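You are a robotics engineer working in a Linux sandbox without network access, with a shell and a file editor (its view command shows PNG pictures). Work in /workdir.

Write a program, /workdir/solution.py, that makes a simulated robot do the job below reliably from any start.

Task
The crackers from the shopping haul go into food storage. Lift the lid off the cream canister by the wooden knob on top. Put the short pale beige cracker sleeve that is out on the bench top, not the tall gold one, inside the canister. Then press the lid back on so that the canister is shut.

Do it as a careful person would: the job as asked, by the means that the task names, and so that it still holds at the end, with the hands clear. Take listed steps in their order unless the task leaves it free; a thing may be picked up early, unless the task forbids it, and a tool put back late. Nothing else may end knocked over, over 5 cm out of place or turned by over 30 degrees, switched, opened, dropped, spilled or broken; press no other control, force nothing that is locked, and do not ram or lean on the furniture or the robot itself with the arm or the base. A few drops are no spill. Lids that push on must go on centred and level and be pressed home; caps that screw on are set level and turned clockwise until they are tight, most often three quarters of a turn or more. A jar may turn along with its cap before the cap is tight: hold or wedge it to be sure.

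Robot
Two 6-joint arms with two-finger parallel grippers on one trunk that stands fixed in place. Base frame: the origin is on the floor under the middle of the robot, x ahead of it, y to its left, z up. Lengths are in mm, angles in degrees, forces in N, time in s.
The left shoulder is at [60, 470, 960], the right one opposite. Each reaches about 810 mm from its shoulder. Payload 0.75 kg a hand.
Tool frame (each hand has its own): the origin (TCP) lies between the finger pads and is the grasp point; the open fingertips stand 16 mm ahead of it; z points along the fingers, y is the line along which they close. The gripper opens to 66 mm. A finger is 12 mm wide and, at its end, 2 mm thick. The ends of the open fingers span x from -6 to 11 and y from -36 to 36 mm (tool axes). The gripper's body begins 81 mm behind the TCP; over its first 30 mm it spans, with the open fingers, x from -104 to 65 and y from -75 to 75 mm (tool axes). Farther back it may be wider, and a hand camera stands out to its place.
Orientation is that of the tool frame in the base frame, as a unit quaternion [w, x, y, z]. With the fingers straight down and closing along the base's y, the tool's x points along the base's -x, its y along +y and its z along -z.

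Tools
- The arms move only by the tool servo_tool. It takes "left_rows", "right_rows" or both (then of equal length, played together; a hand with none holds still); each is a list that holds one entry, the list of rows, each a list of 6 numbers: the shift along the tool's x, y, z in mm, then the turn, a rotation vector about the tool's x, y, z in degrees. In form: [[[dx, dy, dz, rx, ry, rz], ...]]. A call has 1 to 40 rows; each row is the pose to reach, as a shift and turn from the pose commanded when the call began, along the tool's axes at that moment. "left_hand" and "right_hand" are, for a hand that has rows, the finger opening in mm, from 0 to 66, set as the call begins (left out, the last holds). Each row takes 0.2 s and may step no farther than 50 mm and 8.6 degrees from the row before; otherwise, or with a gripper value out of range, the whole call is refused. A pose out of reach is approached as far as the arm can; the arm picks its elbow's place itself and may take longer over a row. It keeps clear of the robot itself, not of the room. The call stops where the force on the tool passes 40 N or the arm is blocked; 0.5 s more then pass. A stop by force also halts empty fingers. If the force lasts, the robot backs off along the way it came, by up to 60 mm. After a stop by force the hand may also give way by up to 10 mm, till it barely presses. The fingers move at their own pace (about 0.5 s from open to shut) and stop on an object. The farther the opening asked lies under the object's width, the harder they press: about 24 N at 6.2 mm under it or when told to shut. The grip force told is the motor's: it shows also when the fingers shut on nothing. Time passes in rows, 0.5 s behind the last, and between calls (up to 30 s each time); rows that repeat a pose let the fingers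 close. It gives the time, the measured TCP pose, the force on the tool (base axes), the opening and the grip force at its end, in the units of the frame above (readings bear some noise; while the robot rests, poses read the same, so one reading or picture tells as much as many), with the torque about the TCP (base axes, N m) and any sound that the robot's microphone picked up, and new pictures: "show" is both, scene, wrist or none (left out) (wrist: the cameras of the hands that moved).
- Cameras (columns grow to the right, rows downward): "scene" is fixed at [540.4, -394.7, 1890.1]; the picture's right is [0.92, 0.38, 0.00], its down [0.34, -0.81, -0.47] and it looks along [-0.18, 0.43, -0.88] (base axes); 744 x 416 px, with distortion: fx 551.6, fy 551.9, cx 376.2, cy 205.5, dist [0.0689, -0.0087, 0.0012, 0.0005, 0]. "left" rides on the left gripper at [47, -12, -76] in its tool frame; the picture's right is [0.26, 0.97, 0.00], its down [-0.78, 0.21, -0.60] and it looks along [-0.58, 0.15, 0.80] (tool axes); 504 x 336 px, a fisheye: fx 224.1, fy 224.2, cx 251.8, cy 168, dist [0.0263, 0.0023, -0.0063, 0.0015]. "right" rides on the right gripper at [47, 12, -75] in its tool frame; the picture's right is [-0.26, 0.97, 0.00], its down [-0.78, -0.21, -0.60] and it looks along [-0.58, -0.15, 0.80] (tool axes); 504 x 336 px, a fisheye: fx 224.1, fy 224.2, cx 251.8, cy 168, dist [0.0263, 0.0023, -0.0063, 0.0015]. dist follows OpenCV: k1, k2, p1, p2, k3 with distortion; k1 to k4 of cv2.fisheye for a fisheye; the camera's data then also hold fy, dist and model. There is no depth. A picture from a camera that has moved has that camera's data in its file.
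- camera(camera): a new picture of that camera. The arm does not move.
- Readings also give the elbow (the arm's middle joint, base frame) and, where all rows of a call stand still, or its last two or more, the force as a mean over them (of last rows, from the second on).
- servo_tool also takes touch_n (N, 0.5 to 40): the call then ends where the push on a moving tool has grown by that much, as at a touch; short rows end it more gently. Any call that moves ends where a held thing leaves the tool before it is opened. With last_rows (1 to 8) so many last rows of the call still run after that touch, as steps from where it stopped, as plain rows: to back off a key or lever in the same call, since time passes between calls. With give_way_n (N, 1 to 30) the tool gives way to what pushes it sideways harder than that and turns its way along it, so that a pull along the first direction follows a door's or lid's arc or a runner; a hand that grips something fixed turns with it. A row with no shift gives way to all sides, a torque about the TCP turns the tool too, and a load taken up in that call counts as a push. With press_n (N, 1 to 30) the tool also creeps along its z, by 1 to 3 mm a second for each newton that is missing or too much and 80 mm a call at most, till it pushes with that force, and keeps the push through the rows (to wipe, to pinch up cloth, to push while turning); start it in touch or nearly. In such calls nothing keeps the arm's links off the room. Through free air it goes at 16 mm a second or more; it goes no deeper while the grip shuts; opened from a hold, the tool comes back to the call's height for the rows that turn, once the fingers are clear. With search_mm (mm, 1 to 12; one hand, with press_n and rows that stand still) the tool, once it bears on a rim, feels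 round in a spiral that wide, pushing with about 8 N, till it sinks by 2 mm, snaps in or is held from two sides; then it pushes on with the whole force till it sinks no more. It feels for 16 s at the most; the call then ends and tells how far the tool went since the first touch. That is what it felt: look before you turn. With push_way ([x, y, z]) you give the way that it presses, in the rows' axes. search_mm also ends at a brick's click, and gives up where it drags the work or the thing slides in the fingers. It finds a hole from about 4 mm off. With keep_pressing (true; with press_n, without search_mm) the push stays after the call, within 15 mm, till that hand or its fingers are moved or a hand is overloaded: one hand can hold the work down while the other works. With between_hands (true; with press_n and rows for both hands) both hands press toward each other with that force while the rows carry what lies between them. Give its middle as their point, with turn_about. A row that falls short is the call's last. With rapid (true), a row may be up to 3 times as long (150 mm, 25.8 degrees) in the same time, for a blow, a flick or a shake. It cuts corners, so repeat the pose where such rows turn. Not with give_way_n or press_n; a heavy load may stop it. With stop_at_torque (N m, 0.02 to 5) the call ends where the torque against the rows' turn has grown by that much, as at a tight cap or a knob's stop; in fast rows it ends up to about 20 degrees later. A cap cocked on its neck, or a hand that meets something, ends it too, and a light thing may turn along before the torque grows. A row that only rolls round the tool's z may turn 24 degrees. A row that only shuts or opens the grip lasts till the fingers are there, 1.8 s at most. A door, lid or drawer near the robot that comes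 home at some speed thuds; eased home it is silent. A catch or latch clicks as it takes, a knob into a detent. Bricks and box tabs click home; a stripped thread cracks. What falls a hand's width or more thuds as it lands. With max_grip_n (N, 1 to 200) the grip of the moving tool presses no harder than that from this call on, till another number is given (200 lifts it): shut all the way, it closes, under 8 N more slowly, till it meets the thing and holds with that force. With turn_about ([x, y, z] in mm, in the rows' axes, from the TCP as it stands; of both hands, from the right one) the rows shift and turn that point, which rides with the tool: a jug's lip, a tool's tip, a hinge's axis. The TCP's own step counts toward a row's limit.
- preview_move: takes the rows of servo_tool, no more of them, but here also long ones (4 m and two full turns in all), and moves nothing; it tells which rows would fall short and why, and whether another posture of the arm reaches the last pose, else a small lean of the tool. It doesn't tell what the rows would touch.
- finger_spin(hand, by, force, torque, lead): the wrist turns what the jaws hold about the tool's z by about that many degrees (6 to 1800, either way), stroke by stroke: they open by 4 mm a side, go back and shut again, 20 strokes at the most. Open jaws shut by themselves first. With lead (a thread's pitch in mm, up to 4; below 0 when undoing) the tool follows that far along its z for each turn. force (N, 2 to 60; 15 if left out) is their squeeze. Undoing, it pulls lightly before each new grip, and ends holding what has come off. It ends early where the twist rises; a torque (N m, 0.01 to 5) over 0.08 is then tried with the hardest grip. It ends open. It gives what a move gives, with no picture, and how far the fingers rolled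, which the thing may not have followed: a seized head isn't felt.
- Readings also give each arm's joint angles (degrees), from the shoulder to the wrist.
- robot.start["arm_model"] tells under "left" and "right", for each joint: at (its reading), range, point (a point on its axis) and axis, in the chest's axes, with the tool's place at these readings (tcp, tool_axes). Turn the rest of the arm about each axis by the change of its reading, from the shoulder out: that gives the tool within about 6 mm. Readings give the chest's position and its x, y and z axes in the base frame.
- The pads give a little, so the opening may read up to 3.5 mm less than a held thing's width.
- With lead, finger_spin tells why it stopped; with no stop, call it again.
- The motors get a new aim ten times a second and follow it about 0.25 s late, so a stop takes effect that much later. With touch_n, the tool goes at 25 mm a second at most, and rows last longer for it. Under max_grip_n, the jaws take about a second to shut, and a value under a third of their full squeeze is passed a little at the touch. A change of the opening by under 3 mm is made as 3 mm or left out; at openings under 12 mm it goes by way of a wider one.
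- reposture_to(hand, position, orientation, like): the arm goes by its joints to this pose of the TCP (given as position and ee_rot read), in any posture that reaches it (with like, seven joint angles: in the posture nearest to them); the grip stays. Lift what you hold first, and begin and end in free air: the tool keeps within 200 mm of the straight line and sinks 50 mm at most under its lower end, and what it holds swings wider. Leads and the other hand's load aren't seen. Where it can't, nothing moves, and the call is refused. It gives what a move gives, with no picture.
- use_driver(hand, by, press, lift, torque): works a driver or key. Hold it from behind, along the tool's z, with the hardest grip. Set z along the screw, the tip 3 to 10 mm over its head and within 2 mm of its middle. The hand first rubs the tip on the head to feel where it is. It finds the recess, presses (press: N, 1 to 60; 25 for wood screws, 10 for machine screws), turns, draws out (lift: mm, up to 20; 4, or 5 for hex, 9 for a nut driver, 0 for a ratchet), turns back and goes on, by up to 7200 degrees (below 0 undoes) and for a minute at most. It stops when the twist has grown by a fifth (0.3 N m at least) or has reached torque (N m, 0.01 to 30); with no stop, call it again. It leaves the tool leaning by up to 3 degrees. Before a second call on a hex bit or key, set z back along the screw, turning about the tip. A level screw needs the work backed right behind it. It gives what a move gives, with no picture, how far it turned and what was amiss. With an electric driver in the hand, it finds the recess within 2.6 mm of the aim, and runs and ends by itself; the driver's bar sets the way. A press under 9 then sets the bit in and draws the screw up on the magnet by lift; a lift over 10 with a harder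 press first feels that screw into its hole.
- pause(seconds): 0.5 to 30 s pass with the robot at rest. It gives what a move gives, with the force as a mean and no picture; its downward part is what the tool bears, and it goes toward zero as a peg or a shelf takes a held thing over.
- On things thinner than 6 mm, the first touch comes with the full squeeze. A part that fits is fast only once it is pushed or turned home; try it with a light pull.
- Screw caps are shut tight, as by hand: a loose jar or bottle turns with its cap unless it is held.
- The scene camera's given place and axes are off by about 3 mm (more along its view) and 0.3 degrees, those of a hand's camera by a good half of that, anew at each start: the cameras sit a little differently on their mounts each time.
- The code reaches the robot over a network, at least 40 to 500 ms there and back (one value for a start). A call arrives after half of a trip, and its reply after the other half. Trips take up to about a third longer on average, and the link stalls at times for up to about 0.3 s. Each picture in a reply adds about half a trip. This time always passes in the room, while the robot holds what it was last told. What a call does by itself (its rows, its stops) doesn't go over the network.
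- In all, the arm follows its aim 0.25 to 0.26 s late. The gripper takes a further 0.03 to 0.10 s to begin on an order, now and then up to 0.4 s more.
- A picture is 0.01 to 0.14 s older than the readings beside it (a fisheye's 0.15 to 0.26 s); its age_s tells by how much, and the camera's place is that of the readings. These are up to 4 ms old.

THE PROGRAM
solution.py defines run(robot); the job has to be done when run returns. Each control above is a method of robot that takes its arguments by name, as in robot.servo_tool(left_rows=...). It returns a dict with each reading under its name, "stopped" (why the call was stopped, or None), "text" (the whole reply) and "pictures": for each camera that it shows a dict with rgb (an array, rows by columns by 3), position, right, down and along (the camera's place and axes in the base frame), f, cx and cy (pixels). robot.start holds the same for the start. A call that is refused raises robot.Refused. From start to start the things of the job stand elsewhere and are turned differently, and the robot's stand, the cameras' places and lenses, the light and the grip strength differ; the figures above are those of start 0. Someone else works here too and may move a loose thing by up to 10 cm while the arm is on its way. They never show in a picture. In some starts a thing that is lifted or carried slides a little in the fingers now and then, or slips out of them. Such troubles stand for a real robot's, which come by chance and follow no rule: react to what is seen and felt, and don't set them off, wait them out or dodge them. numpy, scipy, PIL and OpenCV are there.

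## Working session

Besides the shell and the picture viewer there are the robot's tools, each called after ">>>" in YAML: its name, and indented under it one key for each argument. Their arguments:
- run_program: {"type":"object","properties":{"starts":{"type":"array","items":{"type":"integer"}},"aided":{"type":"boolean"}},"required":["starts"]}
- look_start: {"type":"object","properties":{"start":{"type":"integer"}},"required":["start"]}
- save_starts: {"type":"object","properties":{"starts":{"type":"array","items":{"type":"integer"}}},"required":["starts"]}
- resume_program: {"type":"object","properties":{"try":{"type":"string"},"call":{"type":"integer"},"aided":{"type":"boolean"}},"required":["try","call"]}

Start 0 reads:
t: 0.0
left_position: [260.2, 129.1, 1180.9]
left_ee_rot: [-0.003, 0.001, 1.0, 0.006]
left_ft_force: [1.0, -1.9, 0.7]
left_torque: [0.03, 0.02, 0.0]
left_grip_width: 66.0
left_finger_force: 0.0
left_joint angles: [59.6, 15.3, 0.0, 45.3, 0.0, 120.2, 59.5]
left_elbow: [129.1, 352.1, 1234.1]
right_position: [300.3, -470.2, 1158.6]
right_ee_rot: [-0.003, 0.002, 1.0, 0.0]
right_ft_force: [0.9, 0.5, 0.8]
right_torque: [0.01, -0.04, -0.03]
right_grip_width: 66.0
right_finger_force: 0.2
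right_joint angles: [-0.1, -19.3, 0.0, 90.7, 0.1, 109.0, 0.1]
right_elbow: [16.9, -469.9, 1262.9]
chest position: [-0.1, -0.1, 960.2]
chest axes: [[1.0, 0.0, 0.0], [0.0, 1.0, 0.0], [0.0, 0.0, 1.0]]
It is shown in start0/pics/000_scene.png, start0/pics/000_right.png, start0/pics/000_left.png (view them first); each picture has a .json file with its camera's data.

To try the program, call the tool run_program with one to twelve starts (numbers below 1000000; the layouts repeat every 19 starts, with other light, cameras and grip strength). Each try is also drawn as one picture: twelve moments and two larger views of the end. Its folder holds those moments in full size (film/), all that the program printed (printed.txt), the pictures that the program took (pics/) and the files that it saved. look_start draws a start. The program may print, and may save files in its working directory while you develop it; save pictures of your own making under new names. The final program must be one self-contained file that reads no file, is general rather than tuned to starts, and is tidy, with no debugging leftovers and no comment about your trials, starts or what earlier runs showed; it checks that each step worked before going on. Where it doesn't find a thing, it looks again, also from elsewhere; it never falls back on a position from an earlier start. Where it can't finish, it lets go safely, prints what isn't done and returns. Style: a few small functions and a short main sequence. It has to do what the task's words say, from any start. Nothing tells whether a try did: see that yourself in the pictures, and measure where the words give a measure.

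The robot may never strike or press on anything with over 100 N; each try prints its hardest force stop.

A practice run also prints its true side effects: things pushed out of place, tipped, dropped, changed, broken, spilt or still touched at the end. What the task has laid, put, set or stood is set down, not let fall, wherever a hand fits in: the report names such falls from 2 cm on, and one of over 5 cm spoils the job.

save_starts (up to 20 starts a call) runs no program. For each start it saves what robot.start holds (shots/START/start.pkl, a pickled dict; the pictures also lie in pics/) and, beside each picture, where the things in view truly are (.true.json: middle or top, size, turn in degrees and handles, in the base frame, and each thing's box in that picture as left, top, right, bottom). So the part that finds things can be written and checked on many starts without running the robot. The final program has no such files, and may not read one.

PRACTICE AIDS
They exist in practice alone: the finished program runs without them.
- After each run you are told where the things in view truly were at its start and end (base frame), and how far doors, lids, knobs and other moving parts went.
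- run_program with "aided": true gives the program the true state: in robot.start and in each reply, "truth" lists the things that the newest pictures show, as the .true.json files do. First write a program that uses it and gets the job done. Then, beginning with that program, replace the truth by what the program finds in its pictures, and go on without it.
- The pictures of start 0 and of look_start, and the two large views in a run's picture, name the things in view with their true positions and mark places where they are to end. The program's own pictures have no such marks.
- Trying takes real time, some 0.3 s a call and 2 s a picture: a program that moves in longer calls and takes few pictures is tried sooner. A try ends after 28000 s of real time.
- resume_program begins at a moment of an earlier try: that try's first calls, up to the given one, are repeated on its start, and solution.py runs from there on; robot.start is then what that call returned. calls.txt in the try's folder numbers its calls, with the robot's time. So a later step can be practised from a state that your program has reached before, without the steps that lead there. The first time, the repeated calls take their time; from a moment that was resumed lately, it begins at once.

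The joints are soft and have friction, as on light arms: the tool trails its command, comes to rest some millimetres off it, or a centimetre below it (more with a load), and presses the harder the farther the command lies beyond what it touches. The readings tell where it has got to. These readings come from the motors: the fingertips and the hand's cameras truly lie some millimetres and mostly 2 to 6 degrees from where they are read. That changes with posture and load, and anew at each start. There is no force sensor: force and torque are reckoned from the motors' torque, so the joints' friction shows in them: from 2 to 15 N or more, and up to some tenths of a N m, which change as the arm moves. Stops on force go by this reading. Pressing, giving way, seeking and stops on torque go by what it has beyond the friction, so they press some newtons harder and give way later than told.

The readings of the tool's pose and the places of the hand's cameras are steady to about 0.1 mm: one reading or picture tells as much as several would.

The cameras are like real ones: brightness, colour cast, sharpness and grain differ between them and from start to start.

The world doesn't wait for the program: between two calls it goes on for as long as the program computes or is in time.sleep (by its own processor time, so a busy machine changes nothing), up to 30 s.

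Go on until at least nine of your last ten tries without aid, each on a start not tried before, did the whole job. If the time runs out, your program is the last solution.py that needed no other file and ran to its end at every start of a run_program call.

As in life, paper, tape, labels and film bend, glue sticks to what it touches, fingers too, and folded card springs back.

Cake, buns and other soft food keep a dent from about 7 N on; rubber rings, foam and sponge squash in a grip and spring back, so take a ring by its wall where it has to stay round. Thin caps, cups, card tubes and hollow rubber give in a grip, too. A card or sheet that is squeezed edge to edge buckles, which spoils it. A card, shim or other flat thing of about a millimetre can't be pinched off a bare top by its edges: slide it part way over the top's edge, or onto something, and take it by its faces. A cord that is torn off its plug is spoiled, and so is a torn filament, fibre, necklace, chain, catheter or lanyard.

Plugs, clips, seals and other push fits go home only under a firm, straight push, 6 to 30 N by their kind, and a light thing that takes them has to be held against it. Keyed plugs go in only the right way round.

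```bash
cd /workdir; ls -laR . | head -50; cat start0/pics/*.json; nproc; python3 -c "import cv2, scipy, numpy; print(cv2.__version__, scipy.__version__, numpy.__version__)"
```

```text
.:
total 16
drwxr-xr-x  4 agent agent 4096 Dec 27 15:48 .
drwxr-xr-x 22 root  root  4096 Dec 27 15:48 ..
drwxr-xr-x  2 agent agent 4096 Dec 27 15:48 pics
drwxr-xr-x  3 agent agent 4096 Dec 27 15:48 start0

./pics:
total 8
drwxr-xr-x 2 agent agent 4096 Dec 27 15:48 .
drwxr-xr-x 4 agent agent 4096 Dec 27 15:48 ..

./start0:
total 12
drwxr-xr-x 3 agent agent 4096 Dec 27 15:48 .
drwxr-xr-x 4 agent agent 4096 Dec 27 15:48 ..
drwxr-xr-x 2 agent agent 4096 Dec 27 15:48 pics

./start0/pics:
total 952
drwxr-xr-x 2 agent agent   4096 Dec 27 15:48 .
drwxr-xr-x 3 agent agent   4096 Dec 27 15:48 ..
-rw-r--r-- 1 agent agent    270 Jan  1  1970 000_left.json
-rw-r--r-- 1 agent agent 218291 Jan  1  1970 000_left.png
-rw-r--r-- 1 agent agent    274 Jan  1  1970 000_right.json
-rw-r--r-- 1 agent agent 222965 Jan  1  1970 000_right.png
-rw-r--r-- 1 agent agent    274 Jan  1  1970 000_scene.json
-rw-r--r-- 1 agent agent 504763 Jan  1  1970 000_scene.png
{"position": [214.5, 116.5, 1257.0], "right": [-0.2543, 0.967, 0.0122], "down": [0.7795, 0.1974, 0.5946], "along": [0.5726, 0.1607, -0.804], "f": 224.1, "cx": 251.8, "cy": 168.0, "fy": 224.2, "dist": [0.0263, 0.0023, -0.0063, 0.0015], "model": "fisheye", "age_s": 0.199}{"position": [254.8, -457.6, 1233.0], "right": [0.259, 0.9659, -0.0012], "down": [0.7785, -0.2081, 0.5922], "along": [0.5718, -0.1543, -0.8058], "f": 224.1, "cx": 251.8, "cy": 168.0, "fy": 224.2, "dist": [0.0263, 0.0023, -0.0063, 0.0015], "model": "fisheye", "age_s": 0.177}{"position": [540.4, -394.7, 1890.1], "right": [0.9232, 0.3843, 0.0], "down": [0.3392, -0.8148, -0.4702], "along": [-0.1807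, 0.4341, -0.8826], "f": 551.6, "cx": 376.2, "cy": 205.5, "fy": 551.9, "dist": [0.0689, -0.0087, 0.0012, 0.0005, 0], "model": "radial", "age_s": 0.015}2
4.12.0 1.16.1 2.3.5
```

View /workdir/start0/pics/000_scene.png

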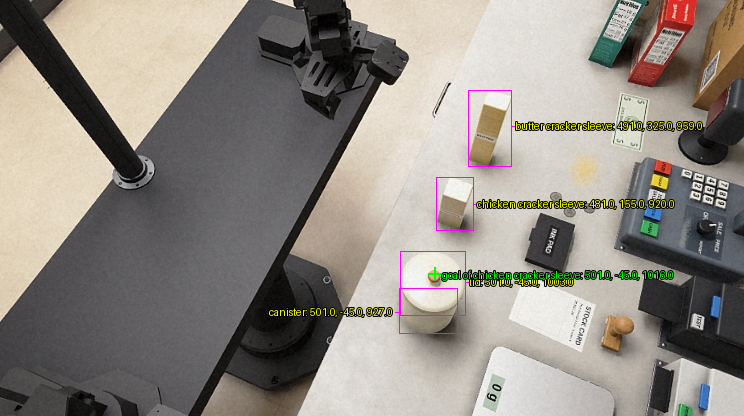

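View /workdir/start0/pics/000_right.png

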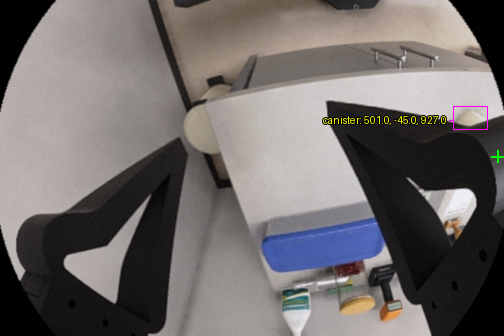

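View /workdir/start0/pics/000_left.png

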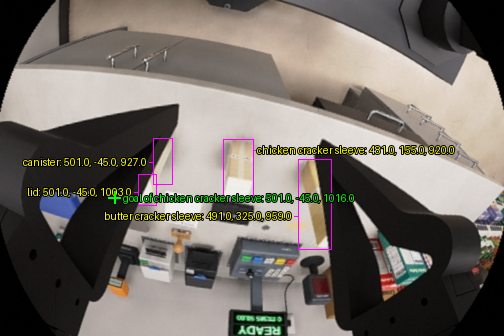

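>>> save_starts:
  starts: [0,1,2,3,4,5,6,7,8,9,10,11,12,13,14,15,16,17,18]

```text
shots/0: start.pkl, pics/000_scene.true.json, pics/000_right.true.json, pics/000_left.true.json
shots/1: start.pkl, pics/000_scene.true.json, pics/000_right.true.json, pics/000_left.true.json
shots/2: start.pkl, pics/000_scene.true.json, pics/000_right.true.json, pics/000_left.true.json
shots/3: start.pkl, pics/000_scene.true.json, pics/000_right.true.json, pics/000_left.true.json
shots/4: start.pkl, pics/000_scene.true.json, pics/000_right.true.json, pics/000_left.true.json
shots/5: start.pkl, pics/000_scene.true.json, pics/000_right.true.json, pics/000_left.true.json
shots/6: start.pkl, pics/000_scene.true.json, pics/000_right.true.json, pics/000_left.true.json
shots/7: start.pkl, pics/000_scene.true.json, pics/000_right.true.json, pics/000_left.true.json
shots/8: start.pkl, pics/000_scene.true.json, pics/000_right.true.json, pics/000_left.true.json
shots/9: start.pkl, pics/000_scene.true.json, pics/000_right.true.json, pics/000_left.true.json
shots/10: start.pkl, pics/000_scene.true.json, pics/000_right.true.json, pics/000_left.true.json
shots/11: start.pkl, pics/000_scene.true.json, pics/000_right.true.json, pics/000_left.true.json
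shots/12: start.pkl, pics/000_scene.true.json, pics/000_right.true.json, pics/000_left.true.json
shots/13: start.pkl, pics/000_scene.true.json, pics/000_right.true.json, pics/000_left.true.json
shots/14: start.pkl, pics/000_scene.true.json, pics/000_right.true.json, pics/000_left.true.json
shots/15: start.pkl, pics/000_scene.true.json, pics/000_right.true.json, pics/000_left.true.json
shots/16: start.pkl, pics/000_scene.true.json, pics/000_right.true.json, pics/000_left.true.json
shots/17: start.pkl, pics/000_scene.true.json, pics/000_right.true.json, pics/000_left.true.json
shots/18: start.pkl, pics/000_scene.true.json, pics/000_right.true.json, pics/000_left.true.json
```

```bash
cd /workdir; ls shots/0 shots/0/pics; cat shots/0/pics/000_scene.true.json; python3 -c "
import pickle
s=pickle.load(open('shots/0/start.pkl','rb'))
for k,v in s.items():
    if k=='pictures':
        for c,p in v.items(): print(c,{a:(b if a!='rgb' else b.shape) for a,b in p.items()})
    else: print(k,repr(v))
"
```

```text
shots/0:
pics
start.pkl

shots/0/pics:
000_left.json
000_left.png
000_left.true.json
000_right.json
000_right.png
000_right.true.json
000_scene.json
000_scene.png
000_scene.true.json
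{"time_s": 0.0, "things": [{"name": "canister", "centre": [501.0, -45.0, 927.0], "size": [106.0, 106.0, 135.0], "yaw": -90.0, "tilt": 0, "foot_top_z": [860.0, 995.0], "box": [399, 288, 457, 333]}, {"name": "chicken cracker sleeve", "centre": [481.0, 155.0, 920.0], "size": [44.0, 49.0, 120.0], "yaw": -90.0, "tilt": 0, "foot_top_z": [860.0, 980.0], "box": [436, 177, 473, 230]}, {"name": "lid", "centre": [501.0, -45.0, 1003.0], "size": [112.0, 112.0, 44.0], "yaw": -90.0, "tilt": 0, "foot_top_z": [981.0, 1025.0], "handles": [[501.0, -45.0, 1020.0]], "box": [400, 251, 465, 315]}, {"name": "butter cracker sleeve", "centre": [491.0, 325.0, 959.0], "size": [38.0, 47.0, 198.0], "yaw": -90.0, "tilt": 0, "foot_top_z": [860.0, 1058.0], "box": [468, 90, 511, 166]}]}stopped None
text 't: 0.0\nleft_position: [260.2, 129.1, 1180.9]\nleft_ee_rot: [-0.003, 0.001, 1.0, 0.006]\nleft_ft_force: [1.0, -1.9, 0.7]\nleft_torque: [0.03, 0.02, 0.0]\nleft_grip_width: 66.0\nleft_finger_force: 0.0\nleft_joint angles: [59.6, 15.3, 0.0, 45.3, 0.0, 120.2, 59.5]\nleft_elbow: [129.1, 352.1, 1234.1]\nright_position: [300.3, -470.2, 1158.6]\nright_ee_rot: [-0.003, 0.002, 1.0, 0.0]\nright_ft_force: [0.9, 0.5, 0.8]\nright_torque: [0.01, -0.04, -0.03]\nright_grip_width: 66.0\nright_finger_force: 0.2\nright_joint angles: [-0.1, -19.3, 0.0, 90.7, 0.1, 109.0, 0.1]\nright_elbow: [16.9, -469.9, 1262.9]\nchest position: [-0.1, -0.1, 960.2]\nchest axes: [[1.0, 0.0, 0.0], [0.0, 1.0, 0.0], [0.0, 0.0, 1.0]]'
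t 0.0
left_position [260.2, 129.1, 1180.9]
left_ee_rot [-0.003, 0.001, 1.0, 0.006]
left_ft_force [1.0, -1.9, 0.7]
left_torque [0.03, 0.02, 0.0]
left_grip_width 66.0
left_finger_force 0.0
left_joint angles [59.6, 15.3, 0.0, 45.3, 0.0, 120.2, 59.5]
left_elbow [129.1, 352.1, 1234.1]
right_position [300.3, -470.2, 1158.6]
right_ee_rot [-0.003, 0.002, 1.0, 0.0]
right_ft_force [0.9, 0.5, 0.8]
right_torque [0.01, -0.04, -0.03]
right_grip_width 66.0
right_finger_force 0.2
right_joint angles [-0.1, -19.3, 0.0, 90.7, 0.1, 109.0, 0.1]
right_elbow [16.9, -469.9, 1262.9]
chest position [-0.1, -0.1, 960.2]
chest axes [[1.0, 0.0, 0.0], [0.0, 1.0, 0.0], [0.0, 0.0, 1.0]]
scene {'position': array([ 540.4, -394.7, 1890.1]), 'right': array([0.9232, 0.3843, 0.    ]), 'down': array([ 0.3392, -0.8148, -0.4702]), 'along': array([-0.1807,  0.4341, -0.8826]), 'f': 551.6, 'cx': 376.2, 'cy': 205.5, 'fy': 551.9, 'dist': array([ 0.0689, -0.0087,  0.0012,  0.0005,  0.    ]), 'model': 'radial', 'age_s': 0.015, 'rgb': (416, 744, 3)}
right {'position': array([ 254.8, -457.6, 1233. ]), 'right': array([ 0.259 ,  0.9659, -0.0012]), 'down': array([ 0.7785, -0.2081,  0.5922]), 'along': array([ 0.5718, -0.1543, -0.8058]), 'f': 224.1, 'cx': 251.8, 'cy': 168.0, 'fy': 224.2, 'dist': array([ 0.0263,  0.0023, -0.0063,  0.0015]), 'model': 'fisheye', 'age_s': 0.177, 'rgb': (336, 504, 3)}
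left {'position': array([ 214.5,  116.5, 1257. ]), 'right': array([-0.2543,  0.967 ,  0.0122]), 'down': array([0.7795, 0.1974, 0.5946]), 'along': array([ 0.5726,  0.1607, -0.804 ]), 'f': 224.1, 'cx': 251.8, 'cy': 168.0, 'fy': 224.2, 'dist': array([ 0.0263,  0.0023, -0.0063,  0.0015]), 'model': 'fisheye', 'age_s': 0.199, 'rgb': (336, 504, 3)}
arm_model {'left': {'at': [59.6, 15.32, 0.01, 45.28, -0.01, 120.17, 59.46], 'range': [[-175.0, 175.0], [-104.0, 70.0], [0.0, 0.0], [2.0, 178.0], [-175.0, 175.0], [-105.0, 126.0], [-175.0, 175.0]], 'point': [[60.0, 470.0, -48.0], [60.0, 470.0, 0.0], [60.0, 470.0, 0.0], [129.2, 352.1, 273.6], [217.3, 201.8, 371.8], [261.4, 126.7, 420.9], [260.7, 127.9, 316.1]], 'axis': [[0.0, 0.0, -1.0], [0.8625, 0.506, 0.0], [0.0, 0.0, 0.0], [0.8625, 0.506, 0.0], [-0.4408, 0.7514, -0.4909], [0.8625, 0.5061, 0.0001], [0.0067, -0.0116, 0.9999]], 'slides': [False, False, False, False, False, False, False], 'tcp': [260.2, 129.0, 221.1], 'tool_axes': [[-1.0, 0.0017, 0.0059], [0.0017, 0.9999, 0.0116], [-0.0059, 0.0116, -0.9999]]}, 'right': {'at': [-0.06, -19.26, 0.0, 90.7, 0.05, 108.96, 0.09], 'range': [[-175.0, 175.0], [-104.0, 70.0], [0.0, 0.0], [2.0, 178.0], [-175.0, 175.0], [-105.0, 126.0], [-175.0, 175.0]], 'point': [[60.0, -470.0, -48.1], [60.0, -470.0, 0.0], [60.0, -470.0, 0.0], [17.2, -470.0, 302.8], [206.8, -470.2, 366.5], [301.6, -470.2, 398.4], [300.9, -470.2, 293.6]], 'axis': [[0.0, 0.0, 1.0], [0.001, 1.0, 0.0], [0.0, 0.0, 0.0], [0.001, 1.0, 0.0], [0.948, -0.001, 0.3183], [0.0007, 1.0, 0.0009], [-0.007, 0.0009, -1.0]], 'slides': [False, False, False, False, False, False, False], 'tcp': [300.3, -470.1, 198.6], 'tool_axes': [[-1.0, 0.003, 0.0062], [0.003, 1.0, 0.0008], [-0.0062, 0.0009, -1.0]]}}
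```

```bash
cd /workdir; python3 -c "
import pickle,json
for i in range(19):
    s=pickle.load(open(f'shots/{i}/start.pkl','rb'))
    print('==',i,s['left_position'],s['right_position'],s['pictures']['scene']['position'],s['pictures']['scene']['along'],s['pictures']['scene']['rgb'].shape, s['pictures']['scene']['f'],s['chest position'])
    t=json.load(open(f'shots/{i}/pics/000_scene.true.json'))
    for x in (t if isinstance(t,list) else t.get('things',t)): print('   ',x)
"
```

```text
== 0 [260.2, 129.1, 1180.9] [300.3, -470.2, 1158.6] [ 540.4 -394.7 1890.1] [-0.1807  0.4341 -0.8826] (416, 744, 3) 551.6 [-0.1, -0.1, 960.2]
    {'name': 'canister', 'centre': [501.0, -45.0, 927.0], 'size': [106.0, 106.0, 135.0], 'yaw': -90.0, 'tilt': 0, 'foot_top_z': [860.0, 995.0], 'box': [399, 288, 457, 333]}
    {'name': 'chicken cracker sleeve', 'centre': [481.0, 155.0, 920.0], 'size': [44.0, 49.0, 120.0], 'yaw': -90.0, 'tilt': 0, 'foot_top_z': [860.0, 980.0], 'box': [436, 177, 473, 230]}
    {'name': 'lid', 'centre': [501.0, -45.0, 1003.0], 'size': [112.0, 112.0, 44.0], 'yaw': -90.0, 'tilt': 0, 'foot_top_z': [981.0, 1025.0], 'handles': [[501.0, -45.0, 1020.0]], 'box': [400, 251, 465, 315]}
    {'name': 'butter cracker sleeve', 'centre': [491.0, 325.0, 959.0], 'size': [38.0, 47.0, 198.0], 'yaw': -90.0, 'tilt': 0, 'foot_top_z': [860.0, 1058.0], 'box': [468, 90, 511, 166]}
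== 1 [300.5, 469.5, 1158.1] [300.2, -470.0, 1158.1] [ 102.8   94.5 2020.4] [ 0.1711  0.0372 -0.9845] (416, 744, 3) 551.6 [0.1, 0.0, 960.0]
    {'name': 'canister', 'centre': [401.0, -45.0, 927.0], 'size': [106.0, 106.0, 135.0], 'yaw': -90.0, 'tilt': 0, 'foot_top_z': [860.0, 995.0], 'box': [444, 158, 491, 201]}
    {'name': 'chicken cracker sleeve', 'centre': [381.0, 155.0, 920.0], 'size': [44.0, 49.0, 120.0], 'yaw': -90.0, 'tilt': 0, 'foot_top_z': [860.0, 980.0], 'box': [362, 139, 388, 179]}
    {'name': 'butter cracker sleeve', 'centre': [391.0, 325.0, 959.0], 'size': [38.0, 47.0, 198.0], 'yaw': -90.0, 'tilt': 0, 'foot_top_z': [860.0, 1058.0], 'box': [272, 103, 310, 157]}
    {'name': 'large food tub lid', 'centre': [620.0, -410.0, 936.0], 'size': [290.0, 150.0, 17.0], 'yaw': -87.0, 'tilt': 0, 'foot_top_z': [928.0, 945.0], 'box': [596, 56, 753, 149]}
    {'name': 'flap', 'centre': [578.0, 757.0, 1072.0], 'handles': [[602.0, 754.0, 1072.0]], 'moves': 'turns', 'axis': [-0.1, -0.99, 0.0], 'pivot': [550.0, 759.0, 1072.0], 'now': -0.0, 'shut_open': [0.0, 170.0]}
    {'name': 'large food tub', 'centre': [620.0, -410.0, 899.0], 'size': [282.0, 142.0, 78.0], 'yaw': -87.0, 'tilt': 0, 'foot_top_z': [860.0, 938.0], 'box': [591, 78, 721, 151]}
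    {'name': 'cash drawer', 'centre': [417.0, 520.0, 749.0], 'handles': [[238.0, 520.0, 770.0]], 'moves': 'slides', 'axis': [-1.0, 0.0, 0.0], 'now': 0.0, 'shut_open': [0.0, 270.0], 'box': [129, 172, 297, 211]}
    {'name': 'coin', 'centre': [570.0, 290.0, 861.0], 'size': [24.0, 24.0, 2.0], 'yaw': 60.0, 'tilt': 0, 'foot_top_z': [860.0, 862.0], 'box': [329, 68, 340, 78]}
    {'name': 'clip', 'centre': [612.0, -265.0, 928.0], 'handles': [[612.0, -264.0, 918.0]], 'moves': 'turns', 'axis': [1.0, 0.05, 0.0], 'pivot': [612.0, -264.0, 939.0], 'now': 0.0, 'shut_open': [0.0, 100.0], 'box': [593, 80, 602, 107]}
    {'name': 'butter cracker box', 'centre': [578.0, 757.0, 966.0], 'size': [127.0, 56.0, 212.0], 'yaw': 84.0, 'tilt': 0, 'foot_top_z': [860.0, 1072.0], 'box': [61, -9, 162, 43]}
== 2 [262.4, 124.8, 1181.8] [265.6, -117.4, 1181.4] [ 446.1  114.9 1811.3] [-0.0373 -0.1826 -0.9825] (416, 744, 3) 551.6 [0.1, -0.2, 960.0]
    {'name': 'canister', 'centre': [501.0, -45.0, 927.0], 'size': [106.0, 106.0, 135.0], 'yaw': -90.0, 'tilt': 0, 'foot_top_z': [860.0, 995.0], 'box': [305, 213, 358, 253]}
    {'name': 'chicken cracker sleeve', 'centre': [481.0, 155.0, 920.0], 'size': [44.0, 49.0, 120.0], 'yaw': -90.0, 'tilt': 0, 'foot_top_z': [860.0, 980.0], 'box': [340, 322, 379, 360]}
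    {'name': 'lid', 'centre': [501.0, -45.0, 1003.0], 'size': [112.0, 112.0, 44.0], 'yaw': -90.0, 'tilt': 0, 'foot_top_z': [981.0, 1025.0], 'handles': [[501.0, -45.0, 1020.0]], 'box': [281, 173, 357, 247]}
    {'name': 'butter cracker sleeve', 'centre': [491.0, 325.0, 959.0], 'size': [38.0, 47.0, 198.0], 'yaw': -90.0, 'tilt': 0, 'foot_top_z': [860.0, 1058.0]}
== 3 [300.5, 470.5, 1178.9] [306.6, -178.6, 1181.9] [ 254.6   92.3 1908.9] [ 0.2371 -0.1386 -0.9615] (416, 744, 3) 551.6 [0.1, -0.1, 959.9]
    {'name': 'canister', 'centre': [551.0, -95.0, 927.0], 'size': [106.0, 106.0, 135.0], 'yaw': -90.0, 'tilt': 0, 'foot_top_z': [860.0, 995.0], 'box': [355, 172, 412, 205]}
    {'name': 'chicken cracker sleeve', 'centre': [531.0, 105.0, 920.0], 'size': [44.0, 49.0, 120.0], 'yaw': -90.0, 'tilt': 0, 'foot_top_z': [860.0, 980.0], 'box': [273, 206, 314, 253]}
    {'name': 'lid', 'centre': [551.0, -95.0, 1003.0], 'size': [112.0, 112.0, 44.0], 'yaw': -90.0, 'tilt': 0, 'foot_top_z': [981.0, 1025.0], 'handles': [[551.0, -95.0, 1020.0]], 'box': [352, 127, 415, 188]}
    {'name': 'butter cracker sleeve', 'centre': [541.0, 275.0, 959.0], 'size': [38.0, 47.0, 198.0], 'yaw': -90.0, 'tilt': 0, 'foot_top_z': [860.0, 1058.0], 'box': [164, 242, 230, 293]}
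== 4 [269.5, 109.5, 1180.9] [265.6, -117.6, 1181.9] [ 228.3  229.3 1775. ] [ 0.0646 -0.3854 -0.9205] (416, 744, 3) 551.6 [-0.1, -0.1, 959.9]
    {'name': 'canister', 'centre': [401.0, -95.0, 927.0], 'size': [106.0, 106.0, 135.0], 'yaw': -90.0, 'tilt': 0, 'foot_top_z': [860.0, 995.0], 'box': [268, 201, 334, 251]}
    {'name': 'chicken cracker sleeve', 'centre': [381.0, 105.0, 920.0], 'size': [44.0, 49.0, 120.0], 'yaw': -90.0, 'tilt': 0, 'foot_top_z': [860.0, 980.0], 'box': [259, 310, 307, 356]}
    {'name': 'lid', 'centre': [401.0, -95.0, 1003.0], 'size': [112.0, 112.0, 44.0], 'yaw': -90.0, 'tilt': 0, 'foot_top_z': [981.0, 1025.0], 'handles': [[401.0, -95.0, 1020.0]], 'box': [258, 161, 330, 231]}
    {'name': 'butter cracker sleeve', 'centre': [391.0, 275.0, 959.0], 'size': [38.0, 47.0, 198.0], 'yaw': -90.0, 'tilt': 0, 'foot_top_z': [860.0, 1058.0]}
    {'name': 'ink pad lid', 'centre': [583.0, 125.0, 876.0], 'handles': [[544.0, 125.0, 877.0]], 'moves': 'turns', 'axis': [0.0, 1.0, 0.0], 'pivot': [621.0, 125.0, 869.0], 'now': -0.0, 'shut_open': [0.0, 180.0], 'box': [125, 294, 194, 372]}
    {'name': 'ink pad', 'centre': [584.0, 125.0, 865.0], 'size': [110.0, 72.0, 11.0], 'yaw': -90.0, 'tilt': 0, 'foot_top_z': [860.0, 871.0], 'box': [133, 303, 195, 373]}
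    {'name': 'bench scale tare button', 'centre': [564.0, -255.0, 879.0], 'handles': [[564.0, -255.0, 881.0]], 'moves': 'slides', 'axis': [0.0, 0.0, -1.0], 'now': -0.0, 'shut_open': [0.0, 2.0], 'box': [230, 125, 240, 133]}
== 5 [268.2, 111.7, 1181.5] [304.8, -181.5, 1181.9] [ 412.5 -101.8 1814. ] [-0.1146  0.1172 -0.9865] (416, 744, 3) 551.6 [-0.1, -0.1, 959.9]
    {'name': 'canister', 'centre': [451.0, -95.0, 927.0], 'size': [106.0, 106.0, 135.0], 'yaw': -90.0, 'tilt': 0, 'foot_top_z': [860.0, 995.0]}
    {'name': 'chicken cracker sleeve', 'centre': [431.0, 105.0, 920.0], 'size': [44.0, 49.0, 120.0], 'yaw': -90.0, 'tilt': 0, 'foot_top_z': [860.0, 980.0], 'box': [451, 192, 502, 239]}
    {'name': 'lid', 'centre': [451.0, -95.0, 1003.0], 'size': [112.0, 112.0, 44.0], 'yaw': -90.0, 'tilt': 0, 'foot_top_z': [981.0, 1025.0], 'handles': [[451.0, -95.0, 1020.0]], 'box': [362, 277, 438, 355]}
    {'name': 'butter cracker sleeve', 'centre': [441.0, 275.0, 959.0], 'size': [38.0, 47.0, 198.0], 'yaw': -90.0, 'tilt': 0, 'foot_top_z': [860.0, 1058.0], 'box': [523, 105, 599, 173]}
== 6 [300.5, 470.0, 1158.4] [281.2, -215.6, 1182.6] [   6.3   -3.1 1892.5] [ 0.3143  0.1067 -0.9433] (416, 744, 3) 551.6 [0.1, -0.0, 960.0]
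    {'name': 'canister', 'centre': [401.0, -145.0, 927.0], 'size': [106.0, 106.0, 135.0], 'yaw': -90.0, 'tilt': 0, 'foot_top_z': [860.0, 995.0], 'box': [485, 198, 546, 252]}
    {'name': 'chicken cracker sleeve', 'centre': [381.0, 55.0, 920.0], 'size': [44.0, 49.0, 120.0], 'yaw': -90.0, 'tilt': 0, 'foot_top_z': [860.0, 980.0], 'box': [397, 167, 429, 217]}
    {'name': 'lid', 'centre': [401.0, -145.0, 1003.0], 'size': [112.0, 112.0, 44.0], 'yaw': -90.0, 'tilt': 0, 'foot_top_z': [981.0, 1025.0], 'handles': [[401.0, -145.0, 1020.0]], 'box': [496, 172, 563, 235]}
    {'name': 'butter cracker sleeve', 'centre': [391.0, 225.0, 959.0], 'size': [38.0, 47.0, 198.0], 'yaw': -90.0, 'tilt': 0, 'foot_top_z': [860.0, 1058.0], 'box': [308, 115, 344, 186]}
    {'name': 'flap', 'centre': [578.0, 657.0, 1072.0], 'handles': [[602.0, 654.0, 1072.0]], 'moves': 'turns', 'axis': [-0.1, -0.99, 0.0], 'pivot': [550.0, 659.0, 1072.0], 'now': -0.0, 'shut_open': [0.0, 170.0]}
    {'name': 'butter cracker box', 'centre': [578.0, 657.0, 966.0], 'size': [127.0, 56.0, 212.0], 'yaw': 84.0, 'tilt': 0, 'foot_top_z': [860.0, 1072.0], 'box': [132, -7, 208, 61]}
    {'name': 'flap', 'centre': [668.0, 627.0, 1050.0], 'handles': [[692.0, 629.0, 1050.0]], 'moves': 'turns', 'axis': [0.07, -1.0, 0.0], 'pivot': [640.0, 626.0, 1050.0], 'now': -0.0, 'shut_open': [0.0, 170.0]}
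    {'name': 'bench scale tare button', 'centre': [564.0, -305.0, 879.0], 'handles': [[564.0, -305.0, 881.0]], 'moves': 'slides', 'axis': [0.0, 0.0, -1.0], 'now': -0.0, 'shut_open': [0.0, 2.0], 'box': [610, 168, 620, 177]}
    {'name': 'cash drawer', 'centre': [417.0, 420.0, 749.0], 'handles': [[238.0, 420.0, 770.0]], 'moves': 'slides', 'axis': [-1.0, 0.0, 0.0], 'now': 0.0, 'shut_open': [0.0, 270.0], 'box': [138, 182, 320, 250]}
    {'name': 'clip', 'centre': [612.0, -365.0, 928.0], 'handles': [[612.0, -364.0, 918.0]], 'moves': 'turns', 'axis': [1.0, 0.05, 0.0], 'pivot': [612.0, -364.0, 939.0], 'now': 0.0, 'shut_open': [0.0, 100.0]}
== 7 [300.6, 470.4, 1178.2] [266.6, -116.3, 1181.4] [  92.5  204.3 1857.5] [ 0.4239 -0.0535 -0.9041] (416, 744, 3) 551.6 [-0.1, 0.0, 960.1]
    {'name': 'canister', 'centre': [501.0, -45.0, 927.0], 'size': [106.0, 106.0, 135.0], 'yaw': -90.0, 'tilt': 0, 'foot_top_z': [860.0, 995.0], 'box': [453, 194, 515, 245]}
    {'name': 'chicken cracker sleeve', 'centre': [481.0, 155.0, 920.0], 'size': [44.0, 49.0, 120.0], 'yaw': -90.0, 'tilt': 0, 'foot_top_z': [860.0, 980.0], 'box': [367, 204, 395, 254]}
    {'name': 'lid', 'centre': [501.0, -45.0, 1003.0], 'size': [112.0, 112.0, 44.0], 'yaw': -90.0, 'tilt': 0, 'foot_top_z': [981.0, 1025.0], 'handles': [[501.0, -45.0, 1020.0]], 'box': [460, 162, 525, 222]}
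    {'name': 'butter cracker sleeve', 'centre': [491.0, 325.0, 959.0], 'size': [38.0, 47.0, 198.0], 'yaw': -90.0, 'tilt': 0, 'foot_top_z': [860.0, 1058.0], 'box': [264, 191, 304, 259]}
== 8 [300.4, 470.4, 1178.7] [266.2, -115.2, 1181.5] [ 119.8  142.5 1912.7] [ 0.2725 -0.1997 -0.9412] (416, 744, 3) 551.6 [-0.1, 0.1, 959.9]
    {'name': 'canister', 'centre': [451.0, -95.0, 927.0], 'size': [106.0, 106.0, 135.0], 'yaw': -90.0, 'tilt': 0, 'foot_top_z': [860.0, 995.0], 'box': [346, 179, 401, 215]}
    {'name': 'chicken cracker sleeve', 'centre': [431.0, 105.0, 920.0], 'size': [44.0, 49.0, 120.0], 'yaw': -90.0, 'tilt': 0, 'foot_top_z': [860.0, 980.0], 'box': [271, 222, 312, 271]}
    {'name': 'lid', 'centre': [451.0, -95.0, 1003.0], 'size': [112.0, 112.0, 44.0], 'yaw': -90.0, 'tilt': 0, 'foot_top_z': [981.0, 1025.0], 'handles': [[451.0, -95.0, 1020.0]], 'box': [342, 137, 404, 196]}
    {'name': 'butter cracker sleeve', 'centre': [441.0, 275.0, 959.0], 'size': [38.0, 47.0, 198.0], 'yaw': -90.0, 'tilt': 0, 'foot_top_z': [860.0, 1058.0], 'box': [167, 264, 233, 319]}
    {'name': 'flap', 'centre': [628.0, 706.0, 1072.0], 'handles': [[652.0, 704.0, 1072.0]], 'moves': 'turns', 'axis': [-0.1, -0.99, 0.0], 'pivot': [600.0, 709.0, 1072.0], 'now': -0.0, 'shut_open': [0.0, 170.0]}
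== 9 [257.9, 134.3, 1181.9] [300.5, -470.5, 1158.4] [ 186.7 -218.  1910.4] [ 0.2369  0.3058 -0.9222] (416, 744, 3) 551.6 [0.0, 0.1, 959.9]
    {'name': 'canister', 'centre': [501.0, -45.0, 927.0], 'size': [106.0, 106.0, 135.0], 'yaw': -90.0, 'tilt': 0, 'foot_top_z': [860.0, 995.0], 'box': [424, 241, 481, 285]}
    {'name': 'chicken cracker sleeve', 'centre': [481.0, 155.0, 920.0], 'size': [44.0, 49.0, 120.0], 'yaw': -90.0, 'tilt': 0, 'foot_top_z': [860.0, 980.0], 'box': [364, 152, 397, 205]}
    {'name': 'lid', 'centre': [501.0, -45.0, 1003.0], 'size': [112.0, 112.0, 44.0], 'yaw': -90.0, 'tilt': 0, 'foot_top_z': [981.0, 1025.0], 'handles': [[501.0, -45.0, 1020.0]], 'box': [428, 207, 492, 268]}
    {'name': 'butter cracker sleeve', 'centre': [491.0, 325.0, 959.0], 'size': [38.0, 47.0, 198.0], 'yaw': -90.0, 'tilt': 0, 'foot_top_z': [860.0, 1058.0], 'box': [314, 67, 350, 144]}
== 10 [301.0, 470.5, 1177.8] [287.9, -206.9, 1181.7] [ -19.3  167.8 1900.7] [ 0.4174 -0.0407 -0.9078] (416, 744, 3) 551.6 [0.1, -0.1, 960.0]
    {'name': 'canister', 'centre': [401.0, -145.0, 927.0], 'size': [106.0, 106.0, 135.0], 'yaw': -90.0, 'tilt': 0, 'foot_top_z': [860.0, 995.0], 'box': [482, 193, 544, 246]}
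    {'name': 'chicken cracker sleeve', 'centre': [381.0, 55.0, 920.0], 'size': [44.0, 49.0, 120.0], 'yaw': -90.0, 'tilt': 0, 'foot_top_z': [860.0, 980.0], 'box': [400, 204, 429, 251]}
    {'name': 'lid', 'centre': [401.0, -145.0, 1003.0], 'size': [112.0, 112.0, 44.0], 'yaw': -90.0, 'tilt': 0, 'foot_top_z': [981.0, 1025.0], 'handles': [[401.0, -145.0, 1020.0]], 'box': [492, 166, 556, 223]}
    {'name': 'butter cracker sleeve', 'centre': [391.0, 225.0, 959.0], 'size': [38.0, 47.0, 198.0], 'yaw': -90.0, 'tilt': 0, 'foot_top_z': [860.0, 1058.0], 'box': [306, 188, 338, 254]}
    {'name': 'flap', 'centre': [578.0, 656.0, 1072.0], 'handles': [[602.0, 654.0, 1072.0]], 'moves': 'turns', 'axis': [-0.1, -0.99, 0.0], 'pivot': [550.0, 659.0, 1072.0], 'now': -0.0, 'shut_open': [0.0, 170.0], 'box': [21, 108, 104, 136]}
    {'name': 'butter cracker box', 'centre': [578.0, 656.0, 966.0], 'size': [127.0, 56.0, 212.0], 'yaw': 84.0, 'tilt': 0, 'foot_top_z': [860.0, 1072.0], 'box': [21, 108, 149, 183]}
    {'name': 'flap', 'centre': [668.0, 627.0, 1050.0], 'handles': [[692.0, 629.0, 1050.0]], 'moves': 'turns', 'axis': [0.07, -1.0, 0.0], 'pivot': [640.0, 625.0, 1050.0], 'now': -0.0, 'shut_open': [0.0, 170.0], 'box': [56, 70, 128, 104]}
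    {'name': 'bench scale tare button', 'centre': [564.0, -305.0, 879.0], 'handles': [[564.0, -305.0, 881.0]], 'moves': 'slides', 'axis': [0.0, 0.0, -1.0], 'now': -0.0, 'shut_open': [0.0, 2.0], 'box': [565, 138, 574, 146]}
    {'name': 'clip', 'centre': [612.0, -365.0, 928.0], 'handles': [[612.0, -364.0, 918.0]], 'moves': 'turns', 'axis': [1.0, 0.05, 0.0], 'pivot': [612.0, -364.0, 939.0], 'now': 0.0, 'shut_open': [0.0, 100.0], 'box': [593, 94, 607, 120]}
    {'name': 'cash drawer', 'centre': [417.0, 420.0, 749.0], 'handles': [[238.0, 420.0, 770.0]], 'moves': 'slides', 'axis': [-1.0, 0.0, 0.0], 'now': 0.0, 'shut_open': [0.0, 270.0], 'box': [133, 311, 338, 345]}
== 11 [300.4, 470.4, 1178.8] [272.5, -226.2, 1183.0] [ 116.    67.5 1935.3] [ 0.1759  0.0291 -0.984 ] (416, 744, 3) 551.6 [0.1, 0.1, 960.1]
    {'name': 'canister', 'centre': [401.0, -145.0, 927.0], 'size': [106.0, 106.0, 135.0], 'yaw': -90.0, 'tilt': 0, 'foot_top_z': [860.0, 995.0], 'box': [481, 158, 534, 210]}
    {'name': 'chicken cracker sleeve', 'centre': [381.0, 55.0, 920.0], 'size': [44.0, 49.0, 120.0], 'yaw': -90.0, 'tilt': 0, 'foot_top_z': [860.0, 980.0], 'box': [394, 148, 424, 190]}
    {'name': 'lid', 'centre': [401.0, -145.0, 1003.0], 'size': [112.0, 112.0, 44.0], 'yaw': -90.0, 'tilt': 0, 'foot_top_z': [981.0, 1025.0], 'handles': [[401.0, -145.0, 1020.0]], 'box': [492, 135, 558, 198]}
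    {'name': 'butter cracker sleeve', 'centre': [391.0, 225.0, 959.0], 'size': [38.0, 47.0, 198.0], 'yaw': -90.0, 'tilt': 0, 'foot_top_z': [860.0, 1058.0], 'box': [299, 114, 334, 171]}
    {'name': 'flap', 'centre': [578.0, 657.0, 1072.0], 'handles': [[602.0, 654.0, 1072.0]], 'moves': 'turns', 'axis': [-0.1, -0.99, 0.0], 'pivot': [550.0, 659.0, 1072.0], 'now': -0.0, 'shut_open': [0.0, 170.0], 'box': [68, -9, 112, 3]}
    {'name': 'butter cracker box', 'centre': [578.0, 657.0, 966.0], 'size': [127.0, 56.0, 212.0], 'yaw': 84.0, 'tilt': 0, 'foot_top_z': [860.0, 1072.0], 'box': [43, -9, 168, 59]}
    {'name': 'flap', 'centre': [668.0, 627.0, 1050.0], 'handles': [[692.0, 629.0, 1050.0]], 'moves': 'turns', 'axis': [0.07, -1.0, 0.0], 'pivot': [640.0, 626.0, 1050.0], 'now': -0.0, 'shut_open': [0.0, 170.0]}
    {'name': 'bench scale tare button', 'centre': [564.0, -305.0, 879.0], 'handles': [[564.0, -305.0, 881.0]], 'moves': 'slides', 'axis': [0.0, 0.0, -1.0], 'now': -0.0, 'shut_open': [0.0, 2.0], 'box': [597, 110, 606, 119]}
    {'name': 'cash drawer', 'centre': [417.0, 420.0, 749.0], 'handles': [[238.0, 420.0, 770.0]], 'moves': 'slides', 'axis': [-1.0, 0.0, 0.0], 'now': 0.0, 'shut_open': [0.0, 270.0], 'box': [136, 197, 322, 231]}
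== 12 [300.8, 470.0, 1176.8] [262.1, -124.0, 1182.1] [  26.2  305.  1886.7] [ 0.3088 -0.3909 -0.8671] (416, 744, 3) 551.6 [0.1, -0.0, 960.1]
    {'name': 'canister', 'centre': [401.0, -95.0, 927.0], 'size': [106.0, 106.0, 135.0], 'yaw': -90.0, 'tilt': 0, 'foot_top_z': [860.0, 995.0], 'box': [327, 200, 381, 244]}
    {'name': 'chicken cracker sleeve', 'centre': [381.0, 105.0, 920.0], 'size': [44.0, 49.0, 120.0], 'yaw': -90.0, 'tilt': 0, 'foot_top_z': [860.0, 980.0], 'box': [273, 259, 314, 312]}
    {'name': 'lid', 'centre': [401.0, -95.0, 1003.0], 'size': [112.0, 112.0, 44.0], 'yaw': -90.0, 'tilt': 0, 'foot_top_z': [981.0, 1025.0], 'handles': [[401.0, -95.0, 1020.0]], 'box': [325, 164, 383, 217]}
    {'name': 'butter cracker sleeve', 'centre': [391.0, 275.0, 959.0], 'size': [38.0, 47.0, 198.0], 'yaw': -90.0, 'tilt': 0, 'foot_top_z': [860.0, 1058.0], 'box': [183, 314, 247, 380]}
    {'name': 'flap', 'centre': [578.0, 706.0, 1072.0], 'handles': [[602.0, 704.0, 1072.0]], 'moves': 'turns', 'axis': [-0.1, -0.99, 0.0], 'pivot': [550.0, 709.0, 1072.0], 'now': -0.0, 'shut_open': [0.0, 170.0]}
    {'name': 'butter cracker box', 'centre': [578.0, 706.0, 966.0], 'size': [127.0, 56.0, 212.0], 'yaw': 84.0, 'tilt': 0, 'foot_top_z': [860.0, 1072.0]}
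    {'name': 'flap', 'centre': [668.0, 677.0, 1050.0], 'handles': [[692.0, 679.0, 1050.0]], 'moves': 'turns', 'axis': [0.07, -1.0, 0.0], 'pivot': [640.0, 675.0, 1050.0], 'now': -0.0, 'shut_open': [0.0, 170.0]}
    {'name': 'cash drawer', 'centre': [417.0, 470.0, 749.0], 'handles': [[238.0, 470.0, 770.0]], 'moves': 'slides', 'axis': [-1.0, 0.0, 0.0], 'now': 0.0, 'shut_open': [0.0, 270.0]}
== 13 [300.7, 469.8, 1177.5] [268.9, -109.9, 1180.9] [ 699.2   95.1 1852.8] [-0.3487  0.0589 -0.9354] (416, 744, 3) 551.6 [0.1, 0.1, 960.0]
    {'name': 'canister', 'centre': [501.0, -45.0, 927.0], 'size': [106.0, 106.0, 135.0], 'yaw': -90.0, 'tilt': 0, 'foot_top_z': [860.0, 995.0], 'box': [258, 287, 311, 338]}
    {'name': 'chicken cracker sleeve', 'centre': [481.0, 155.0, 920.0], 'size': [44.0, 49.0, 120.0], 'yaw': -90.0, 'tilt': 0, 'foot_top_z': [860.0, 980.0], 'box': [375, 247, 406, 293]}
    {'name': 'lid', 'centre': [501.0, -45.0, 1003.0], 'size': [112.0, 112.0, 44.0], 'yaw': -90.0, 'tilt': 0, 'foot_top_z': [981.0, 1025.0], 'handles': [[501.0, -45.0, 1020.0]], 'box': [232, 259, 305, 330]}
    {'name': 'butter cracker sleeve', 'centre': [491.0, 325.0, 959.0], 'size': [38.0, 47.0, 198.0], 'yaw': -90.0, 'tilt': 0, 'foot_top_z': [860.0, 1058.0], 'box': [469, 222, 519, 282]}
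== 14 [300.7, 469.9, 1176.8] [270.7, -104.7, 1180.6] [ 268.6  415.5 1900.5] [ 0.0607 -0.503  -0.8622] (416, 744, 3) 551.6 [0.2, -0.1, 960.1]
    {'name': 'canister', 'centre': [451.0, -95.0, 927.0], 'size': [106.0, 106.0, 135.0], 'yaw': -90.0, 'tilt': 0, 'foot_top_z': [860.0, 995.0], 'box': [290, 218, 345, 265]}
    {'name': 'chicken cracker sleeve', 'centre': [431.0, 105.0, 920.0], 'size': [44.0, 49.0, 120.0], 'yaw': -90.0, 'tilt': 0, 'foot_top_z': [860.0, 980.0], 'box': [290, 302, 326, 348]}
    {'name': 'lid', 'centre': [451.0, -95.0, 1003.0], 'size': [112.0, 112.0, 44.0], 'yaw': -90.0, 'tilt': 0, 'foot_top_z': [981.0, 1025.0], 'handles': [[451.0, -95.0, 1020.0]], 'box': [285, 185, 343, 239]}
    {'name': 'butter cracker sleeve', 'centre': [441.0, 275.0, 959.0], 'size': [38.0, 47.0, 198.0], 'yaw': -90.0, 'tilt': 0, 'foot_top_z': [860.0, 1058.0], 'box': [253, 392, 301, 417]}
    {'name': 'flap', 'centre': [628.0, 706.0, 1072.0], 'handles': [[652.0, 704.0, 1072.0]], 'moves': 'turns', 'axis': [-0.1, -0.99, 0.0], 'pivot': [600.0, 709.0, 1072.0], 'now': -0.0, 'shut_open': [0.0, 170.0]}
== 15 [300.3, 470.1, 1177.9] [261.5, -125.7, 1182.1] [ 531.4  144.6 1941.2] [-0.1098  0.005  -0.9939] (416, 744, 3) 551.6 [-0.0, 0.0, 960.0]
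    {'name': 'canister', 'centre': [551.0, -95.0, 927.0], 'size': [106.0, 106.0, 135.0], 'yaw': -90.0, 'tilt': 0, 'foot_top_z': [860.0, 995.0], 'box': [250, 254, 280, 311]}
    {'name': 'chicken cracker sleeve', 'centre': [531.0, 105.0, 920.0], 'size': [44.0, 49.0, 120.0], 'yaw': -90.0, 'tilt': 0, 'foot_top_z': [860.0, 980.0], 'box': [340, 252, 367, 281]}
    {'name': 'lid', 'centre': [551.0, -95.0, 1003.0], 'size': [112.0, 112.0, 44.0], 'yaw': -90.0, 'tilt': 0, 'foot_top_z': [981.0, 1025.0], 'handles': [[551.0, -95.0, 1020.0]], 'box': [202, 252, 270, 318]}
    {'name': 'butter cracker sleeve', 'centre': [541.0, 275.0, 959.0], 'size': [38.0, 47.0, 198.0], 'yaw': -90.0, 'tilt': 0, 'foot_top_z': [860.0, 1058.0], 'box': [433, 252, 471, 283]}
== 16 [300.2, 470.1, 1176.6] [267.1, -114.1, 1181.4] [ 308.2   39.2 1935.3] [-0.0388 -0.0625 -0.9973] (416, 744, 3) 551.6 [-0.1, 0.1, 960.1]
    {'name': 'canister', 'centre': [401.0, -95.0, 927.0], 'size': [106.0, 106.0, 135.0], 'yaw': -90.0, 'tilt': 0, 'foot_top_z': [860.0, 995.0], 'box': [297, 196, 327, 243]}
    {'name': 'chicken cracker sleeve', 'centre': [381.0, 105.0, 920.0], 'size': [44.0, 49.0, 120.0], 'yaw': -90.0, 'tilt': 0, 'foot_top_z': [860.0, 980.0], 'box': [342, 283, 379, 322]}
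    {'name': 'lid', 'centre': [401.0, -95.0, 1003.0], 'size': [112.0, 112.0, 44.0], 'yaw': -90.0, 'tilt': 0, 'foot_top_z': [981.0, 1025.0], 'handles': [[401.0, -95.0, 1020.0]], 'box': [256, 178, 322, 243]}
    {'name': 'butter cracker sleeve', 'centre': [391.0, 275.0, 959.0], 'size': [38.0, 47.0, 198.0], 'yaw': -90.0, 'tilt': 0, 'foot_top_z': [860.0, 1058.0], 'box': [390, 364, 430, 417]}
    {'name': 'flap', 'centre': [578.0, 706.0, 1072.0], 'handles': [[602.0, 704.0, 1072.0]], 'moves': 'turns', 'axis': [-0.1, -0.99, 0.0], 'pivot': [550.0, 709.0, 1072.0], 'now': -0.0, 'shut_open': [0.0, 170.0]}
    {'name': 'butter cracker box', 'centre': [578.0, 706.0, 966.0], 'size': [127.0, 56.0, 212.0], 'yaw': 84.0, 'tilt': 0, 'foot_top_z': [860.0, 1072.0]}
    {'name': 'flap', 'centre': [668.0, 677.0, 1050.0], 'handles': [[692.0, 679.0, 1050.0]], 'moves': 'turns', 'axis': [0.07, -1.0, 0.0], 'pivot': [640.0, 675.0, 1050.0], 'now': -0.0, 'shut_open': [0.0, 170.0]}
    {'name': 'bench scale tare button', 'centre': [564.0, -255.0, 879.0], 'handles': [[564.0, -255.0, 881.0]], 'moves': 'slides', 'axis': [0.0, 0.0, -1.0], 'now': -0.0, 'shut_open': [0.0, 2.0], 'box': [176, 184, 186, 193]}
    {'name': 'cash drawer', 'centre': [417.0, 470.0, 749.0], 'handles': [[238.0, 470.0, 770.0]], 'moves': 'slides', 'axis': [-1.0, 0.0, 0.0], 'now': 0.0, 'shut_open': [0.0, 270.0], 'box': [493, 386, 524, 418]}
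== 17 [263.9, 120.4, 1181.3] [306.6, -177.8, 1181.9] [ 573.9  -61.9 1808. ] [-0.2125  0.0476 -0.976 ] (416, 744, 3) 551.6 [-0.1, -0.1, 960.0]
    {'name': 'canister', 'centre': [551.0, -95.0, 927.0], 'size': [106.0, 106.0, 135.0], 'yaw': -90.0, 'tilt': 0, 'foot_top_z': [860.0, 995.0]}
    {'name': 'chicken cracker sleeve', 'centre': [531.0, 105.0, 920.0], 'size': [44.0, 49.0, 120.0], 'yaw': -90.0, 'tilt': 0, 'foot_top_z': [860.0, 980.0], 'box': [450, 255, 496, 297]}
    {'name': 'lid', 'centre': [551.0, -95.0, 1003.0], 'size': [112.0, 112.0, 44.0], 'yaw': -90.0, 'tilt': 0, 'foot_top_z': [981.0, 1025.0], 'handles': [[551.0, -95.0, 1020.0]], 'box': [312, 278, 388, 357]}
    {'name': 'butter cracker sleeve', 'centre': [541.0, 275.0, 959.0], 'size': [38.0, 47.0, 198.0], 'yaw': -90.0, 'tilt': 0, 'foot_top_z': [860.0, 1058.0], 'box': [550, 229, 630, 280]}
== 18 [306.0, 178.7, 1182.3] [264.0, -121.3, 1181.3] [  53.    41.8 1775.9] [ 0.3777 -0.0211 -0.9257] (416, 744, 3) 551.6 [0.1, 0.2, 960.1]
    {'name': 'canister', 'centre': [401.0, -45.0, 927.0], 'size': [106.0, 106.0, 135.0], 'yaw': -90.0, 'tilt': 0, 'foot_top_z': [860.0, 995.0], 'box': [383, 198, 445, 246]}
    {'name': 'chicken cracker sleeve', 'centre': [381.0, 155.0, 920.0], 'size': [44.0, 49.0, 120.0], 'yaw': -90.0, 'tilt': 0, 'foot_top_z': [860.0, 980.0], 'box': [276, 194, 312, 247]}
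    {'name': 'lid', 'centre': [401.0, -45.0, 1003.0], 'size': [112.0, 112.0, 44.0], 'yaw': -90.0, 'tilt': 0, 'foot_top_z': [981.0, 1025.0], 'handles': [[401.0, -45.0, 1020.0]], 'box': [382, 154, 448, 223]}
    {'name': 'butter cracker sleeve', 'centre': [391.0, 325.0, 959.0], 'size': [38.0, 47.0, 198.0], 'yaw': -90.0, 'tilt': 0, 'foot_top_z': [860.0, 1058.0], 'box': [162, 195, 213, 247]}
    {'name': 'ink pad lid', 'centre': [583.0, 175.0, 876.0], 'handles': [[544.0, 175.0, 877.0]], 'moves': 'turns', 'axis': [0.0, 1.0, 0.0], 'pivot': [620.0, 175.0, 869.0], 'now': -0.0, 'shut_open': [0.0, 180.0], 'box': [258, 110, 318, 149]}
    {'name': 'ink pad', 'centre': [584.0, 175.0, 865.0], 'size': [110.0, 72.0, 11.0], 'yaw': -90.0, 'tilt': 0, 'foot_top_z': [860.0, 871.0], 'box': [259, 131, 318, 152]}
    {'name': 'bench scale tare button', 'centre': [564.0, -205.0, 879.0], 'handles': [[564.0, -205.0, 881.0]], 'moves': 'slides', 'axis': [0.0, 0.0, -1.0], 'now': -0.0, 'shut_open': [0.0, 2.0], 'box': [487, 123, 497, 132]}
    {'name': 'coin', 'centre': [570.0, 290.0, 861.0], 'size': [24.0, 24.0, 2.0], 'yaw': 60.0, 'tilt': 0, 'foot_top_z': [860.0, 862.0]}
```

```bash
cd /workdir; mkdir -p view; python3 -c "
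import pickle,numpy as np,cv2
ims=[]
for i in range(19):
    s=pickle.load(open(f'shots/{i}/start.pkl','rb'))
    im=s['pictures']['scene']['rgb'][:,:,::-1].copy()
    cv2.putText(im,str(i),(5,25),0,0.9,(0,0,255),2)
    ims.append(im)
ims.append(ims[0]*0)
for k in range(0,20,4):
    cv2.imwrite(f'view/sc{k//4}.png',np.vstack([np.hstack(ims[k:k+2]),np.hstack(ims[k+2:k+4])]))
"
```

```text
(no output)
```

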